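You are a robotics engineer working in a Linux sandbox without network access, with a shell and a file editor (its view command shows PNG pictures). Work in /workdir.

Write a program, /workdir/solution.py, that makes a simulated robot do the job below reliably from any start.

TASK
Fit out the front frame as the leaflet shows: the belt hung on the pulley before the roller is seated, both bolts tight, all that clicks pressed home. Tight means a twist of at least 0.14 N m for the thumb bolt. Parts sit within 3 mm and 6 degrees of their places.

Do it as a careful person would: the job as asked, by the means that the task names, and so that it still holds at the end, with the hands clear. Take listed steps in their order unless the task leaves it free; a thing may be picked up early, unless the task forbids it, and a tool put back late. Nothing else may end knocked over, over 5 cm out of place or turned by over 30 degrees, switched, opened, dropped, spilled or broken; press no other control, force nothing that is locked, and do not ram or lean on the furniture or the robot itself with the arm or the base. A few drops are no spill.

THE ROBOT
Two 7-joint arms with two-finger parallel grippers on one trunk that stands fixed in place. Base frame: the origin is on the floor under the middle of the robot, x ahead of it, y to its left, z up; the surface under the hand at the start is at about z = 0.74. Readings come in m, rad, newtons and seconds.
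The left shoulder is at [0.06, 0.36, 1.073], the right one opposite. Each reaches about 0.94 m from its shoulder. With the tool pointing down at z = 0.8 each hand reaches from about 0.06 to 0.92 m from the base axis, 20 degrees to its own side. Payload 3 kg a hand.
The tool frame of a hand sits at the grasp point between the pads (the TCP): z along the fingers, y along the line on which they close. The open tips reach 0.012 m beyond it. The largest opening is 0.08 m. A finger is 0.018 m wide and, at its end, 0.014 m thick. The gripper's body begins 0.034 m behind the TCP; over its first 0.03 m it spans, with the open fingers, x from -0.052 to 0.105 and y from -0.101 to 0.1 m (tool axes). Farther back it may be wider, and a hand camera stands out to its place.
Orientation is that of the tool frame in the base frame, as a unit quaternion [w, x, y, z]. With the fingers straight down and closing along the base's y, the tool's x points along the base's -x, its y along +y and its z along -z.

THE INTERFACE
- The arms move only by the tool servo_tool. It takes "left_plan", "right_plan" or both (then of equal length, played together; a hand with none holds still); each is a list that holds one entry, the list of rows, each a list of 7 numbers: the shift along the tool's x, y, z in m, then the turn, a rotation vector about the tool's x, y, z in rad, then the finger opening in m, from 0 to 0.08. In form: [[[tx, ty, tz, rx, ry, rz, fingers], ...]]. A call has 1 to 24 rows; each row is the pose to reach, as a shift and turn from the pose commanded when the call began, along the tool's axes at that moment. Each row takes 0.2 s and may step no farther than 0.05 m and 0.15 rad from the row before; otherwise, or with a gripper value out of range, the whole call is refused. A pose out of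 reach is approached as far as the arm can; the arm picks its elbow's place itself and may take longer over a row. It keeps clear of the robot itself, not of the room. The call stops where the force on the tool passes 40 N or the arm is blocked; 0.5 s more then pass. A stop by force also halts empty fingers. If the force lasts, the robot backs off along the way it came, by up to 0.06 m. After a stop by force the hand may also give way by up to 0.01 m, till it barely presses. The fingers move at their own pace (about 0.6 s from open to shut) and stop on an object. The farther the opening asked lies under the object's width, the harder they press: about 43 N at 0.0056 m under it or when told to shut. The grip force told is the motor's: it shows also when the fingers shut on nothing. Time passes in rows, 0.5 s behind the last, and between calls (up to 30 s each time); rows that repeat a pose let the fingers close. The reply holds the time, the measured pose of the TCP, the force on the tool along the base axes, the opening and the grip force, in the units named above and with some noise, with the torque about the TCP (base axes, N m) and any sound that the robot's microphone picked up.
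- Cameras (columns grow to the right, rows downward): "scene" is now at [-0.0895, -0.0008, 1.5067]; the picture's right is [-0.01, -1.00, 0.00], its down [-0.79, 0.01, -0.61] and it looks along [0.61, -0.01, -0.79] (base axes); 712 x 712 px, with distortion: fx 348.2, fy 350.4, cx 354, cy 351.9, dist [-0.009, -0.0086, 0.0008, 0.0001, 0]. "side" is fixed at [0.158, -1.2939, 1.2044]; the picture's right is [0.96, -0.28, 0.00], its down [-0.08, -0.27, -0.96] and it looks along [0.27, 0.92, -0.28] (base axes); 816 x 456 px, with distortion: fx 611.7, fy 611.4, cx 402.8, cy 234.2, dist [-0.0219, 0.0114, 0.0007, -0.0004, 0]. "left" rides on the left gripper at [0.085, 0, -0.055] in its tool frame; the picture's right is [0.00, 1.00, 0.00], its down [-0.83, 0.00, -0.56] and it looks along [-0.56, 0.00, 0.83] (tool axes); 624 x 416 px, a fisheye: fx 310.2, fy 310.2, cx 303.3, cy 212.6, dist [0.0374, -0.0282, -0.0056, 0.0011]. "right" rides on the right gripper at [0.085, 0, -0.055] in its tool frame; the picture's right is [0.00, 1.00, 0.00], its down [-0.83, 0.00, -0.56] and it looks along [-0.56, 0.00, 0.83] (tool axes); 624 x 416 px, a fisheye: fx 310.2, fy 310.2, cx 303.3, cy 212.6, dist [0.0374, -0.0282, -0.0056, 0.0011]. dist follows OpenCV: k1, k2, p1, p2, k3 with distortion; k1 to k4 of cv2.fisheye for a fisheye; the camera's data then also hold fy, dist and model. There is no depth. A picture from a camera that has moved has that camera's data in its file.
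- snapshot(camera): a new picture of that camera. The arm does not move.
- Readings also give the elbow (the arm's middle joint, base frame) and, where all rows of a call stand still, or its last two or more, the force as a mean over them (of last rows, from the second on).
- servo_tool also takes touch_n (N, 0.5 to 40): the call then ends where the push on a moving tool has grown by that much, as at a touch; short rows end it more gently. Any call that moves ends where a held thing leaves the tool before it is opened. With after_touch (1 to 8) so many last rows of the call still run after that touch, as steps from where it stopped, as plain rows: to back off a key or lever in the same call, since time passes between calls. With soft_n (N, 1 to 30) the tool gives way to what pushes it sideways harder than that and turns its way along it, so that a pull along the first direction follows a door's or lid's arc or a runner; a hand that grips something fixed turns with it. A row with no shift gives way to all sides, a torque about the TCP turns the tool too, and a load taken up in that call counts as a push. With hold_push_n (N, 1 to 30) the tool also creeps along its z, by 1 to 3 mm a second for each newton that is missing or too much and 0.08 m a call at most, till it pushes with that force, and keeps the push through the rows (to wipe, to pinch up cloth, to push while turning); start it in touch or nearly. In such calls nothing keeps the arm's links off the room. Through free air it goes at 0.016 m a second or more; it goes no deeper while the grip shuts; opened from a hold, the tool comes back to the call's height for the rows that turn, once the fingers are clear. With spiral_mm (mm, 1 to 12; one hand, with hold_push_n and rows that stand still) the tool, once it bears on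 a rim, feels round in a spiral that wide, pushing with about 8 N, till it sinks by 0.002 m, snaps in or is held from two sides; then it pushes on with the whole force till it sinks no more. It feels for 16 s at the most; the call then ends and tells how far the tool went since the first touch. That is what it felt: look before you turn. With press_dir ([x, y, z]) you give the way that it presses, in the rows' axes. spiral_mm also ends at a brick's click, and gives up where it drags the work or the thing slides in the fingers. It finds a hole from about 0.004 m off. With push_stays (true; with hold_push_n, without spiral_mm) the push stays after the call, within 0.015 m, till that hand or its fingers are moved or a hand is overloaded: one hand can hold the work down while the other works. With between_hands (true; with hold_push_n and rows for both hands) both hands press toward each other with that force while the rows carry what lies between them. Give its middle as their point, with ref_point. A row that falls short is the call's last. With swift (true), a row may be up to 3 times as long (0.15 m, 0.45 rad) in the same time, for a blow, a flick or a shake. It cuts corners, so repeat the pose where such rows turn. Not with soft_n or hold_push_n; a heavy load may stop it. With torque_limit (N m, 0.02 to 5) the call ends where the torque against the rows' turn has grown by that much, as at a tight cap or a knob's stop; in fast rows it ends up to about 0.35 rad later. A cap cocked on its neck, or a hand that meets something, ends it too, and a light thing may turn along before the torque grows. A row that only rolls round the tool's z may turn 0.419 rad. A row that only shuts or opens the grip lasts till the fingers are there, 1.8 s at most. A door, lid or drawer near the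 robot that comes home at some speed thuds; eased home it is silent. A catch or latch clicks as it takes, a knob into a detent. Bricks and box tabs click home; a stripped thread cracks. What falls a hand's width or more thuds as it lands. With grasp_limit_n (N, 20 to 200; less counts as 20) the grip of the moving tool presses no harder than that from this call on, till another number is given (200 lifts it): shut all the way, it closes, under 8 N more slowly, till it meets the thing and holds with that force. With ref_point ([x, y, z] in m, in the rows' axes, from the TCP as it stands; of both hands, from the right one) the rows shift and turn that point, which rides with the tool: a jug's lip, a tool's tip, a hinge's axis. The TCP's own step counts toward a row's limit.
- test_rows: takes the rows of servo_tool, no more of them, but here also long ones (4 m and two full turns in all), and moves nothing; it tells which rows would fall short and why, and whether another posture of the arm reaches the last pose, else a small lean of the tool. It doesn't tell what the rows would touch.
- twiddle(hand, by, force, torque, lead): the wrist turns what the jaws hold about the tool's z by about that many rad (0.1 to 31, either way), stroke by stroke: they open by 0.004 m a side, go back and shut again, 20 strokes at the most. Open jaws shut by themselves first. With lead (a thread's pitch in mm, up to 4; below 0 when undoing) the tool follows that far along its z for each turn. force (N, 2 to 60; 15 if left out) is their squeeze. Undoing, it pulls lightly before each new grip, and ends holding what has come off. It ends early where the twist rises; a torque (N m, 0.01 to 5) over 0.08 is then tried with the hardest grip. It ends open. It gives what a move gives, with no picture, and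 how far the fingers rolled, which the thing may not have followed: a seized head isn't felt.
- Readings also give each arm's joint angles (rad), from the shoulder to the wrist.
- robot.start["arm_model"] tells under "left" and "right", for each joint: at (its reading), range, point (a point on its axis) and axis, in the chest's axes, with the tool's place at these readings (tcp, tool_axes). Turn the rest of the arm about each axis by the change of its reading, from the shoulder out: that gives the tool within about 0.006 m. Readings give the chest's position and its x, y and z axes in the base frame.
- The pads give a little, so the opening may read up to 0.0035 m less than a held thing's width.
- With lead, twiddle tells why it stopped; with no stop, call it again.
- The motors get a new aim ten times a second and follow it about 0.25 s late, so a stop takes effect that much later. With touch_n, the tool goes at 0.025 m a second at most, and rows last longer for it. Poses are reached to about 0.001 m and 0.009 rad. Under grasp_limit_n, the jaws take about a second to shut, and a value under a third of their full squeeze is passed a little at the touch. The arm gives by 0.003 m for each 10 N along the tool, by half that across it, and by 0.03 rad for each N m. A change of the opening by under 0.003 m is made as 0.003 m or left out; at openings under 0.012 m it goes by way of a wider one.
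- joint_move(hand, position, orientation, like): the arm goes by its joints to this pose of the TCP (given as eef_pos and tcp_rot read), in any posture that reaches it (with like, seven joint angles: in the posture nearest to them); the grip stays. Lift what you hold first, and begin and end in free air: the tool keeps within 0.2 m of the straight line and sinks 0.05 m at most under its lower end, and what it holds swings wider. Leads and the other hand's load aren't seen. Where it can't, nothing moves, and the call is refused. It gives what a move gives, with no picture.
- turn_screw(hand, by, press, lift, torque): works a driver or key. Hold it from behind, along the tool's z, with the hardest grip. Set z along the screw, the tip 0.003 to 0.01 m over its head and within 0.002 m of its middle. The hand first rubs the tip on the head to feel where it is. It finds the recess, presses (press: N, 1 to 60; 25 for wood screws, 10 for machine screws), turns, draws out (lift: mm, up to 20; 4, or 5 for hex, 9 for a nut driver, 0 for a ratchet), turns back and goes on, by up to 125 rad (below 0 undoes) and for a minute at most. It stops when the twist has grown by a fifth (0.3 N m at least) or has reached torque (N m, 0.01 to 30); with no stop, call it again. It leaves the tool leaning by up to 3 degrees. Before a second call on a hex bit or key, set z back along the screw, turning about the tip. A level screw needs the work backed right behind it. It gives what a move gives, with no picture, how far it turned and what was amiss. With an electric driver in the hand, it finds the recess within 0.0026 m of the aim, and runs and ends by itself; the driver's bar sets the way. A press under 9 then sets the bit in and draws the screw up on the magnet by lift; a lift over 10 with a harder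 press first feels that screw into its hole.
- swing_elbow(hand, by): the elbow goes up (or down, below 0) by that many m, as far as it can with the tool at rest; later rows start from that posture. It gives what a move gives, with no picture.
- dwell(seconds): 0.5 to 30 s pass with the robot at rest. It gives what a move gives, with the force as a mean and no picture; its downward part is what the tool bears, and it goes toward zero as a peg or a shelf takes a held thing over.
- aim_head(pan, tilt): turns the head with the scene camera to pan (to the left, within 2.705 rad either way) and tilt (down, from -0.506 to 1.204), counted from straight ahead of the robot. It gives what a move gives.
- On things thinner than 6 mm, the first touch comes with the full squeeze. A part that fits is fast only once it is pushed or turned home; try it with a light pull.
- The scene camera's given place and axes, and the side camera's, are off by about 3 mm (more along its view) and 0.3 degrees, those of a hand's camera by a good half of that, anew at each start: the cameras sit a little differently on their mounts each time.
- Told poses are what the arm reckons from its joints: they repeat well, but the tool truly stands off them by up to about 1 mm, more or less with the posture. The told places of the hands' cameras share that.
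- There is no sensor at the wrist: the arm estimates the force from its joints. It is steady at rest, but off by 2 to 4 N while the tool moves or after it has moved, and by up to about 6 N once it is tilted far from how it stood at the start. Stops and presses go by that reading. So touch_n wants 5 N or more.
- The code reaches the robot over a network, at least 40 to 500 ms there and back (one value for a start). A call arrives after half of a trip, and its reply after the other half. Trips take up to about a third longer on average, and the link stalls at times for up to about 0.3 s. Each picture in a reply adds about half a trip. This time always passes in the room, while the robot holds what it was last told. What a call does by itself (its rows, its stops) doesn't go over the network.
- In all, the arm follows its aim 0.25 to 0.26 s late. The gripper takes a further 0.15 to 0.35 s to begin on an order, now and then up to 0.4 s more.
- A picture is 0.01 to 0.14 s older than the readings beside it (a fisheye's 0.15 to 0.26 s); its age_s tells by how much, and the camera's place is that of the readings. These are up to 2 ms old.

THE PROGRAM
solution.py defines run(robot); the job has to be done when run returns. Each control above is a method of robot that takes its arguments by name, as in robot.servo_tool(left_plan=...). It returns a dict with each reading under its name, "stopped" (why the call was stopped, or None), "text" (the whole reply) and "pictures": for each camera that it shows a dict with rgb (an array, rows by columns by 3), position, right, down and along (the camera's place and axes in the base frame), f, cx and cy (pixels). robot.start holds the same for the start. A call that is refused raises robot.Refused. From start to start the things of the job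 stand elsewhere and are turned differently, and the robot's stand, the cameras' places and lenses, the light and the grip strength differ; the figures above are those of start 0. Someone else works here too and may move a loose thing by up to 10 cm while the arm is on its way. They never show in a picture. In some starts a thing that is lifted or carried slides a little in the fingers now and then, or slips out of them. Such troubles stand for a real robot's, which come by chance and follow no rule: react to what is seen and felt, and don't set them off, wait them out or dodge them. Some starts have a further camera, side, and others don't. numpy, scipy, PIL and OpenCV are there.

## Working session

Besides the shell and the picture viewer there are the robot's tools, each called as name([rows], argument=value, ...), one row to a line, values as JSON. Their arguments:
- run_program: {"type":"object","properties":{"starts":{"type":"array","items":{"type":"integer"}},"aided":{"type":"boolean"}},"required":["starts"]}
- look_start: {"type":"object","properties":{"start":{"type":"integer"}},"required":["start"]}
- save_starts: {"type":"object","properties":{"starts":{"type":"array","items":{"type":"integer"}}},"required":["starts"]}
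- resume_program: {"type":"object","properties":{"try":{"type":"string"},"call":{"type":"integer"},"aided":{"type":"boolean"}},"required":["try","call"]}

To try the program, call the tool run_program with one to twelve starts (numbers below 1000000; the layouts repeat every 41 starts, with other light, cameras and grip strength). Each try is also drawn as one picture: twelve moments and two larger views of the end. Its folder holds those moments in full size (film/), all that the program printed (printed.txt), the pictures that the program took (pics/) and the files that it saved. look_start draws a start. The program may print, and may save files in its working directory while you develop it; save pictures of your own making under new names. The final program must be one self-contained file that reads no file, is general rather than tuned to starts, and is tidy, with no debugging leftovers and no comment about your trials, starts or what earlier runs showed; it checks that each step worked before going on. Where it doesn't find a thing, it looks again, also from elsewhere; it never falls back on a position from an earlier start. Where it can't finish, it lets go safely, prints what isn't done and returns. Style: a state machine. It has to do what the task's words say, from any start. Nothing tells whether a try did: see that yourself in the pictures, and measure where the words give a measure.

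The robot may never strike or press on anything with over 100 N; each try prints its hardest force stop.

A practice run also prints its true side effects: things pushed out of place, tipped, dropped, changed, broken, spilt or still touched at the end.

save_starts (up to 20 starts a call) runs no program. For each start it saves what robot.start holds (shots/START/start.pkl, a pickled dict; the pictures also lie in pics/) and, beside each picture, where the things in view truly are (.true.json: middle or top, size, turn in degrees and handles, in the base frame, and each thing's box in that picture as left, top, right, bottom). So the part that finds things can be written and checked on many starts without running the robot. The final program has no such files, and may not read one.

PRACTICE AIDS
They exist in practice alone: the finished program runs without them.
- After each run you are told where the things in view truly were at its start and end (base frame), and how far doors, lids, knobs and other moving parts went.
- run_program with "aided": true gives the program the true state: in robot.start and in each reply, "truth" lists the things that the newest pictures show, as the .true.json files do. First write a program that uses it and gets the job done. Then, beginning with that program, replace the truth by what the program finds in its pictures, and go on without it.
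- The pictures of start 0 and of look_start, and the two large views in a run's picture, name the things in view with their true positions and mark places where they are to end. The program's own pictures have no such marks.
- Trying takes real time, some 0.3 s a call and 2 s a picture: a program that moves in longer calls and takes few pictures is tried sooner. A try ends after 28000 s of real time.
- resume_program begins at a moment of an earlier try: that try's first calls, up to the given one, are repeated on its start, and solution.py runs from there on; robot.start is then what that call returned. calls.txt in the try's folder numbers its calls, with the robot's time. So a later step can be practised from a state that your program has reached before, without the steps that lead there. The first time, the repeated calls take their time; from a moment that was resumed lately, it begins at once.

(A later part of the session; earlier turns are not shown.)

```bash
cd /workdir/dev; wc -l src/*; cat src/60_job.py
```

```text
   329 src/10_geometry.py
   221 src/20_models.py
   279 src/30_vision.py
   302 src/35_find.py
   256 src/40_hand.py
   211 src/45_bench.py
   390 src/50_plan.py
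   456 src/60_job.py
  2444 total


# ------------------------------------------------------------------ the job

ATTEMPTS = 20                   # for each step
REPLANS, MOST_HITCHES = 25, 2   # for each transfer
HEAD_AIMS = [(0, 0.9), (0, 0.7), (0.3, 0.8), (-0.3, 0.8)]
BOLT_TWIST, BOLT_SWEEP, BOLT_WINDINGS = 0.14, 84 * DEG, 24      # N m; one stroke; the most pairs of strokes in one go


class State(Enum):
    ORIENT = auto()
    SEARCH = auto()
    EXAMINE = auto()
    CHOOSE = auto()
    APPROACH = auto()
    GRASP = auto()
    SLIDE = auto()
    REHANG = auto()
    CARRY = auto()
    LOWER = auto()
    THREAD = auto()
    TIGHTEN = auto()
    RELEASE = auto()
    INSPECT = auto()
    PRESS = auto()
    ADVANCE = auto()
    RECOVER = auto()
    FINISH = auto()
    END = auto()


class Job:
    """The state machine. Each state is a method that returns the next state."""

    def __init__(self, robot):
        self.robot, self.readings = robot, dict(robot.start)
        self.bench, self.hands, self.transfer = Bench(), [], Transfer()
        self.roller, self.belt = self.bench.roller, self.bench.belt
        self.steps, self.attempts = list(STEPS), 0
        self.hunt = self.lead = None
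        self.holding = self.tight = self.jammed = False

    def run(self, state=State.ORIENT):
        while state is not State.END:
            mark(self, state)  #DBG
            try:
                state = getattr(self, state.name.lower())()
            except (Hindered, self.robot.Refused) as trouble:
                print(f"{self.kind.name}, {state.name.lower()}: {trouble}")
                state = State.END if state is State.FINISH else State.RECOVER

    @property
    def kind(self):
        return self.steps[0][0]

    @property
    def seat(self):
        return hanging_belt(self.roller.pose) if self.kind is BELT else self.steps[0][1]

    @property
    def hand(self):
        return self.transfer.hand

    @property
    def piece(self):
        return self.transfer.piece

    @property
    def held(self):
        """The piece in the fingers."""
        return Body(self.piece.kind.shape, self.hand.pose @ inverse(self.transfer.hold))

    def way_to(self, hand, end):
        return route(hand, hand.aim, end, self.bench.bodies(), [self.transfer.load] if self.holding and hand is self.hand else [])

    def clear_for(self, hand):
        """Get both hands into free air, and all but this one to rest. A cramped arm goes there as well."""
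        for other in self.hands:
            other.back_out()
            if other.cramped or other is not hand and distance_between(other.aim, other.rest) > 30 * MM:
                other.retire(self.way_to(other, other.rest))

    def travel(self, hand, end):
        """Bring a hand to a pose, the other one out of its way first."""
        self.clear_for(hand)
        hand.move(*self.way_to(hand, end), pace=CARRY if self.holding else FAST)

    def look_from(self, options):
        """A view from the first of some hands and tool poses that can be got to, if any can."""
        bodies = self.bench.bodies()
        for hand, tool in options:
            if room([tool], FULL_OPENING, bodies) > 10 * MM and arm_room(hand, tool, bodies) > 0:
                self.clear_for(hand)
                if hand.reaches(self.way_to(hand, tool)):
                    hand.opening = FULL_OPENING
                    self.travel(hand, tool)
                    return self.bench.look(hand)
        return None

    def look_at(self, piece, tool=None):
        """Match a piece in a view from a tool pose; the roller is looked at from over its end."""
        hand = self.hand
        self.clear_for(hand)
        hand.opening = FULL_OPENING
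        self.travel(hand, shifted(OVER_ROLLER_END, piece.pose[:3, 3] * (1, 1, 0)) if piece.kind is ROLLER else tool)
        view = self.bench.look(hand)
        match = locate(piece.kind, piece.pose, [view], self.bench.bodies(piece), 5 * MM)
        note("  seen", p6(inverse(piece.pose) @ match.pose), match.score, match.share)  #DBG
        self.bench.review(view, piece)
        return match

    def within_reach(self, transfer):
        """Whether the arm can make the whole transfer. If not, the end that is to blame is ruled out."""
        hand, pick, put, bodies = transfer.hand, transfer.pick.way, transfer.put.way, self.bench.bodies(transfer.piece)
        self.clear_for(hand)
        there, over = route(hand, hand.aim, pick[-1], bodies), route(hand, pick[-1], put[-1], bodies, [transfer.load])
        if hand.reaches([*there, pick[0], *over, put[0]]):
            return True
        hand.rule_out(pick[0] if hand.reaches([put[-1], put[0]]) else put[0])
        return False

    def tool_at(self, goal):
        """The tool pose at which the piece, held as it is, stands at a goal, with the least turn."""
        tools = [goal @ turn @ self.transfer.hold for turn in self.piece.kind.turns]
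        return min(tools, key=lambda tool: angle_between(tool, self.hand.aim))

    def doubt(self, piece, near=None):
        """Have a close look at how a piece lies, where it is thought to be or near some other pose."""
        piece.pose = next(place for place in (near, piece.pose, piece.last) if place is not None)
        self.lead = piece, apply(piece.pose, piece.kind.shape.painted.centre)
        self.bench.lose(piece)
        return State.EXAMINE

    def set_down(self):
        """Lower what is held onto whatever is under it, and let go."""
        hand = self.hand
        hand.way_out = [hand.aim]
        hand.feel(shifted(hand.aim, -hand.aim[2, 3] * Z), pace=5 * MM)
        hand.set_fingers(hand.width + 8 * MM)

    # -------------------------------------------------------------- states

    def orient(self):
        """Move the hands out of the head camera's sight, and find the frame and the leaflet with it."""
        self.hands = [Hand(self.robot, side, self.readings, pose(TABLE_HEIGHT * Z)) for side in SIDES]
        for hand in self.hands:
            hand.move(shifted(hand.aim, max(hand.rest[2, 3] - hand.aim[2, 3], 0) * Z), hand.rest)
            hand.easy_joints = hand.joints
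        for pan, tilt in HEAD_AIMS:
            view = View(self.robot.snapshot(camera="scene")["pictures"]["scene"])
            camera = Camera(find_frame(view), spread_of((3, 3, 5), 0.3))
            camera.register(view, [])
            note("  frame", p6(camera.bench), view.frame_score)  #DBG
            if view.frame_score > NO_MATCH:
                for hand in self.hands:
                    hand.expect(camera.bench)
                leaflet = nudge(LEAFLET, find_leaflet(view), [view], self.bench.bodies(), 42 * MM, 12 * DEG)
                self.bench.fixtures.append(Body(LEAFLET_STAND, leaflet))
                note("  leaflet", p6(leaflet))  #DBG
                return State.SEARCH
            self.robot.aim_head(pan=pan, tilt=tilt)
        return State.FINISH

    def search(self):
        """Look for the missing pieces from one more place."""
        self.hunt = self.hunt or Hunt(self.bench)
        view = not self.hunt.over and self.look_from(lookouts(self.hands, self.hunt.spots, self.hunt.worth, self.bench.bodies()))
        if not view:
            self.hunt = None
            self.attempts += 0 if any(piece.kind is self.kind for piece in self.bench.loose) else ATTEMPTS // 2
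            return State.CHOOSE
        self.hunt.take(view)
        self.lead = self.hunt.next_lead()
        return State.EXAMINE if self.lead else State.SEARCH

    def examine(self):
        """Look at a place from all round, and find how the piece lies there if it does."""
        (piece, point), views = self.lead, []
        for _ in range(3):
            views.append(self.look_from(close_ups(self.hands, point, piece.kind.shape.radius, views, self.bench.bodies())))
            if not views[-1]:
                return State.SEARCH
        self.bench.follow_up(views, point)
        bodies = self.bench.bodies()
        if piece is self.roller:
            match = locate_roller(views, bodies)
        else:
            match = locate_fallen(piece.kind, point, views, bodies, piece.last, piece.fell)
        for seat in [*piece.kind.stands, *[self.seat] * (piece.kind is self.kind)]:
            if piece.kind not in (BELT, ROLLER) and level_distance(pose(point), seat) < 30 * MM:
                seated = locate_seated(piece.kind, seat, views, bodies)
                note("  seated", p6(inverse(seat) @ seated.pose), seated.score, seated.share, "or", match.score)  #DBG
                match = seated if seated.score > match.score - 0.05 else match
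        note("  examined", piece.kind.name, p6(match.pose), "centre", (apply(match.pose, piece.kind.shape.centre) / MM).round(), "tilt", tilt_of(match.pose) / DEG, match.score, match.share)  #DBG
        if match.score < WEAK_MATCH or match.share < 0.4:
            return State.SEARCH
        piece.pose = match.pose
        if piece is self.roller and self.belt.pose is None and self.belt.last is not None:
            self.steps = [(BELT, None)] * self.belt.fitted + self.steps
            self.belt.fitted = False
            return self.doubt(self.belt, hanging_belt(piece.pose))
        return State.SEARCH

    def choose(self):
        """Plan the next transfer that the step needs."""
        self.attempts, self.transfer = self.attempts + 1, Transfer()
        if self.attempts > ATTEMPTS:
            return State.FINISH
        pieces = [piece for piece in self.bench.loose if piece.kind is self.kind]
        if not pieces or any(not p.sought or p.kind is ROLLER for p in self.bench.missing):
            return State.SEARCH
        piece = min(pieces, key=lambda p: distance_between(p.pose, self.seat))
        if self.kind is BELT and in_groove(piece.pose, self.seat):
            self.transfer.piece = piece
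            return State.ADVANCE
        if self.kind not in (BELT, ROLLER) and in_seat(self.kind, piece.pose, self.seat) and not self.jammed:
            hand = min(self.hands, key=lambda hand: hand.strain(tool_pose(self.seat[:3, 3])) - hand.clicked)
            self.transfer = Transfer(hand=hand, piece=piece)
            return State.PRESS
        for hand in self.hands if self.kind is BELT else ():    # so near the trunk, only the easy posture leaves the wrist room
            hand.cramped |= distance_between(hand.aim, hand.rest) > 30 * MM
        for _ in range(REPLANS):
            transfer = plan_step(self.hands, self.bench, piece, self.seat)
            if not transfer.hand:
                break
            if self.within_reach(transfer):
                self.transfer = transfer
                return State.APPROACH
        print(f"{self.kind.name}: no way to take it")
        self.attempts += 3
        self.clear_for(None)
        for hand in self.hands:
            hand.failed_at = []
        return self.doubt(piece)

    def approach(self):
        """Go over the piece and see that it still lies as planned."""
        def clearance():
            return room(pick.way, pick.opening, self.bench.bodies(piece))

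        piece, pick = self.piece, self.transfer.pick
        match, least = self.look_at(piece, pick.way[-1]), min(clearance(), 1.2 * MM) - 0.4 * MM
        if match.absent:
            self.bench.lose(piece)
        elif match.share > 0.3:
            pick.way = [match.pose @ inverse(piece.pose) @ tool for tool in pick.way]
            self.bench.lay(piece, match.pose)
        if not all(p.sought for p in self.bench.missing):
            return State.SEARCH
        return State.GRASP if clearance() > least else State.CHOOSE

    def grasp(self):
        """Come down round the piece and close on it."""
        hand, piece, transfer = self.hand, self.piece, self.transfer
        way, hand.opening = transfer.pick.way, transfer.pick.opening
        if piece.kind is ROLLER:
            self.travel(hand, way[-1])
        self.bench.lose(piece)
        hand.failed_at.append(way[0])
        if hand.enter(way, 5 * MM):
            raise Hindered("the hand met something on its way down")
        hand.set_fingers(transfer.width - 3 * MM if piece.kind.soft else 0)
        if not hand.grips(transfer.width) or (hand.width > transfer.width + 3 * MM and not transfer.aside):
            raise Hindered(f"the fingers closed to {hand.width / MM:.0f} mm")
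        hand.failed_at.pop()
        self.holding, self.jammed = True, False
        hand.way_out = [*way[:-1], shifted(way[-1], (LIFT - HOVER) * Z)]
        if piece.kind is BELT and round_roller(piece.last, self.roller.pose):
            return State.REHANG
        return State.SLIDE if piece.kind is ROLLER and in_line(piece.last, transfer.goal) else State.CARRY

    def slide(self):
        """Move the roller along its own length, just off what it rests on."""
        hand, tool = self.hand, self.tool_at(self.transfer.goal)
        hand.move(shifted(hand.aim, 4 * MM * Z), shifted(tool, 4 * MM * Z), tool, pace=5 * MM)
        hand.way_out = [shifted(tool, HOVER * Z)]
        return State.RELEASE

    def rehang(self):
        """Raise the belt till it is evenly round the roller, move it along to the groove and lower it."""
        hand, tool = self.hand, self.transfer.put.way[0]
        rise = apply(self.transfer.goal - self.held.pose, BELT.shape.centre) * (1, 0, 1) + BELT_SAG * Z
        hand.feel(shifted(hand.aim, rise), shifted(tool, BELT_SAG * Z), tool, newtons=2 * TOUCH)
        hand.way_out = [shifted(hand.aim, HOVER * Z)]
        return State.RELEASE

    def carry(self):
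        """Bring the piece near its goal, and see how it sits in the fingers."""
        hand, kind, transfer = self.hand, self.piece.kind, self.transfer
        self.travel(hand, transfer.put.way[-1])
        if not hand.grips(transfer.width):
            raise Hindered("it has left the fingers")
        if kind is not ROLLER:
            view = self.bench.look(hand, [self.held])
            transfer.hold = inverse(locate_held(kind, self.held.pose, hand.pose, view, self.bench.bodies()).pose) @ hand.pose
        tool, planned = self.tool_at(transfer.goal), transfer.put.way[0]
        if not transfer.aside and (angle_between(tool, planned) > 8 * DEG
                                   or room([tool], hand.width, self.bench.bodies()) < -1.5 * MM):
            raise Hindered("it has slid too far in the fingers")
        return State.THREAD if kind is BELT and not transfer.aside else State.LOWER

    def lower(self):
        """Lower the piece till it touches, feel round for its seat if it bears on the rim, and push it in."""
        def on_rim():
            note("  high", (hand.pose[2, 3] - tool[2, 3]) / MM)  #DBG
            return hand.pose[2, 3] - tool[2, 3] > min(kind.rim - 3.5, 9.5) * MM

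        hand, kind, transfer = self.hand, self.piece.kind, self.transfer
        tool, dropped_in = self.tool_at(transfer.goal), kind.let_go and not transfer.aside
        above = shifted(tool, (hand.aim - tool)[2, 3] * Z - 6 * MM * Z)
        for radius_mm in 4, 7:
            hand.move(above, pace=SLOW)
            hand.clicked, hand.way_out = False, [shifted(tool, 50 * MM * Z)]
            touched = hand.feel(shifted(tool, 0 if dropped_in else -4 * MM * Z))
            if transfer.aside and kind is not BOLT:
                return State.RELEASE
            if touched and on_rim() and not hand.feel_round(radius_mm):
                continue
            if not kind.stands:
                hand.push_down(14 if kind is MODULE else FIRM_PUSH)
            if hand.clicked or not on_rim() and level_distance(hand.pose, tool) < 8 * MM:
                return State.TIGHTEN if kind is BOLT and not transfer.aside else State.RELEASE
        raise Hindered("it does not sink into its seat")

    def thread(self):
        """Thread the belt onto the pulley."""
        hand, way = self.hand, belt_way(self.transfer.goal, self.transfer.hold)
        if hand.enter(way, 3 * MM) and distance_between(hand.pose, way[0]) > 5 * MM:
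            raise Hindered("it caught on its way")
        hand.way_out = [shifted(hand.aim @ pose(-back * MM * Z), ahead * MM * X) for back, ahead in ((8, 0), (16, 0), (70, 25))]
        return State.RELEASE

    def tighten(self):
        """Turn the bolt in short strokes, which keep the fingers off the roller, until it keeps bearing the twist asked."""
        hand, twists, self.tight = self.hand, [], False
        head = apply(self.held.pose if self.holding else self.seat, BOLT.shape.high * Z)
        middle = min((tool_pose(np.r_[head[:2], self.seat[2, 3] + 40 * MM], side * 90 * DEG) for side in SIDES),
                     key=hand.strain)
        end = middle @ pose(turn=BOLT_SWEEP / 2 * Z)
        if self.holding:
            hand.move(shifted(end, (hand.pose - end)[2, 3] * Z), pace=SLOW)
        else:
            self.travel(hand, shifted(end, 40 * MM * Z))
        hand.set_fingers(BOLT.grips[0].width * MM + 7 * MM)
        self.holding, hand.way_out = False, [shifted(end, 50 * MM * Z)]
        self.bench.lay(self.piece, self.seat)
        while not self.tight and len(twists) < BOLT_WINDINGS:
            twists.append(hand.wind(end, BOLT_SWEEP))
            self.tight = sum(twists[-4:]) / 4 > BOLT_TWIST
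        hand.back_out()
        return State.PRESS

    def release(self):
        hand, piece, transfer = self.hand, self.piece, self.transfer
        hand.set_fingers(transfer.put.opening + max(hand.width - transfer.width, 3 * MM * piece.kind.soft))
        self.holding = False
        self.bench.lay(piece, transfer.goal if transfer.aside else self.seat)
        hand.back_out()
        if piece.kind in (BELT, ROLLER):
            return State.INSPECT
        return self.doubt(piece) if transfer.aside else State.ADVANCE if hand.clicked and piece.kind.clicks else State.PRESS

    def inspect(self):
        """See that the roller has stayed where it was put, and then the belt if that has been handled."""
        roller = self.roller
        match = self.look_at(roller)
        if match.score < FAIR_MATCH:
            return self.doubt(roller)
        astray = distance_between(match.pose, roller.pose) > 0.7 * MM
        self.bench.lay(roller, match.pose)
        if self.piece is not roller:
            return self.doubt(self.piece)
        if self.belt.pose is None and self.kind is BELT:
            return self.doubt(self.belt, self.seat)
        return State.CHOOSE if astray or self.transfer.aside else State.ADVANCE

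    def press(self):
        """Press the piece home with the shut fingers; how deep they get tells whether it is seated."""
        hand, kind, top = self.hand, self.kind, apply(self.seat, self.kind.shape.high * Z)
        tool = press_access(hand, top, self.bench.bodies(self.piece)).way[0]
        hand.opening = 0
        self.travel(hand, shifted(tool, (kind.rim + 4) * MM * Z))
        hand.way_out = [shifted(tool, 40 * MM * Z)]
        touched = hand.feel(shifted(tool, -10 * MM * Z))
        note("  top", (hand.pose[2, 3] - tool[2, 3]) / MM)  #DBG
        for newtons in (FIRM_PUSH, HARD_PUSH) if touched and kind is not BOLT else ():
            hand.push_down(newtons)
            if hand.clicked or not kind.clicks:
                break
        proud = hand.pose[2, 3] - tool[2, 3]
        note("  top", proud / MM)  #DBG
        hand.back_out()
        if kind is BOLT and touched and proud < 10 * MM and not (self.tight and proud < 2 * MM):
            self.attempts += 4
            return State.TIGHTEN if self.attempts <= ATTEMPTS else State.FINISH
        if hand.clicked if kind.clicks else -4 * MM < proud < 2.5 * MM:
            return State.ADVANCE
        print(f"{kind.name}: not home")
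        self.jammed = True
        return self.doubt(self.piece)

    def advance(self):
        self.piece.fitted = True
        if len(self.steps) == 1:
            return State.FINISH
        self.steps, self.attempts, self.tight, self.jammed = self.steps[1:], 0, False, False
        for hand in self.hands:
            hand.failed_at, hand.clicked = [], False
        if self.kind is BELT and self.belt.fitted:
            self.belt.fitted = False
            return self.doubt(self.belt)
        return State.CHOOSE

    def recover(self):
        """Set down what is still in the fingers, so as to take it anew; or else open them and start the step again."""
        hand, transfer = self.hand, self.transfer
        self.attempts += 1
        if self.attempts > ATTEMPTS + 2 or not self.bench.found:
            return State.FINISH
        if self.holding and hand.grips(transfer.width):
            if transfer.aside:
                hand.rule_out(transfer.put.way[0])
            transfer.hitches += 1
            if transfer.hitches <= MOST_HITCHES:
                rest = plan_rest(self.hands, transfer, self.held, self.bench.bodies())
                self.transfer = rest if rest.hand else transfer
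                return State.CARRY
            self.set_down()
        if self.holding:
            self.piece.last, self.piece.fell, self.holding = self.held.pose, True, False
        if hand and self.piece.pose is not None:
            return self.doubt(self.piece)
        if hand:
            hand.set_fingers(transfer.pick.opening)
            if self.piece is self.roller:
                return self.doubt(self.roller, blend(self.roller.last, blend(CRADLE, ROLLER_SEAT, 0.5), 0.6))
            for end in transfer.goal, transfer.pick.way[0] @ inverse(transfer.hold):
                if level_distance(self.piece.last, end) < 40 * MM:
                    self.lead = self.piece, apply(end, self.piece.kind.shape.painted.centre)
                    return State.EXAMINE
        return State.CHOOSE

    def finish(self):
        """Say what is left, set down what is held, and take the hands clear."""
        left = [piece.kind.name for piece in self.bench.pieces if not piece.fitted]
        print("Not done: " + ", ".join(left) if left else "All parts are fitted.")
        if self.holding:
            self.set_down()
        if self.bench.found:
            self.clear_for(None)
        return State.END


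def run(robot):
    Job(robot).run()
```

```bash
cd /workdir; ls; ls dev | head -150
```

```text
dev
pics
runs
shots
solution.py
start0
a.py
base0.py
belt.sh
br.sh
build.py
drop.py
dropr.py
drops.py
e1.py
e2.py
e3.py
e4.py
e5.py
e6.py
e7.py
e8.py
exp1.py
exp2.py
exp3.py
exp4.py
exp5.py
exp6.py
exp7.py
exp8.py
exp9.py
exp_head.py
f.sh
ff.pkl
ff2.pkl
ff2.py
ff3.pkl
ff3.py
fitframe.py
fp.py
geo.py
hard.pkl
hard.py
harness.py
layouts.pkl
lg.sh
lib.py
lib0.py
old_geometry.py
old_hand.py
old_plan.py
old_push.py
rl.sh
seats.py
sh.py
src
src_v2
src_v3a
src_v3b
src_v3c
stats.py
sub.py
t1.py
t10.py
t11.py
t12.py
t13.py
t14.py
t15.py
t16.py
t17.py
t18.py
t19.py
t2.py
t20.py
t21.py
t22.py
t23.py
t24.py
t25.py
t26.py
t27.py
t28.py
t29.py
t3.py
t30.py
t31.py
t32.py
t33.py
t34.py
t35.py
t36.py
t37.py
t38.py
t4.py
t40.py
t41.py
t42.py
t43.py
t44.py
t45.py
t46.py
t47.py
t48.py
t49.py
t5.py
t50.py
t51.py
t52.py
t6.py
t7.py
t8.py
t9.py
tw.sh
```

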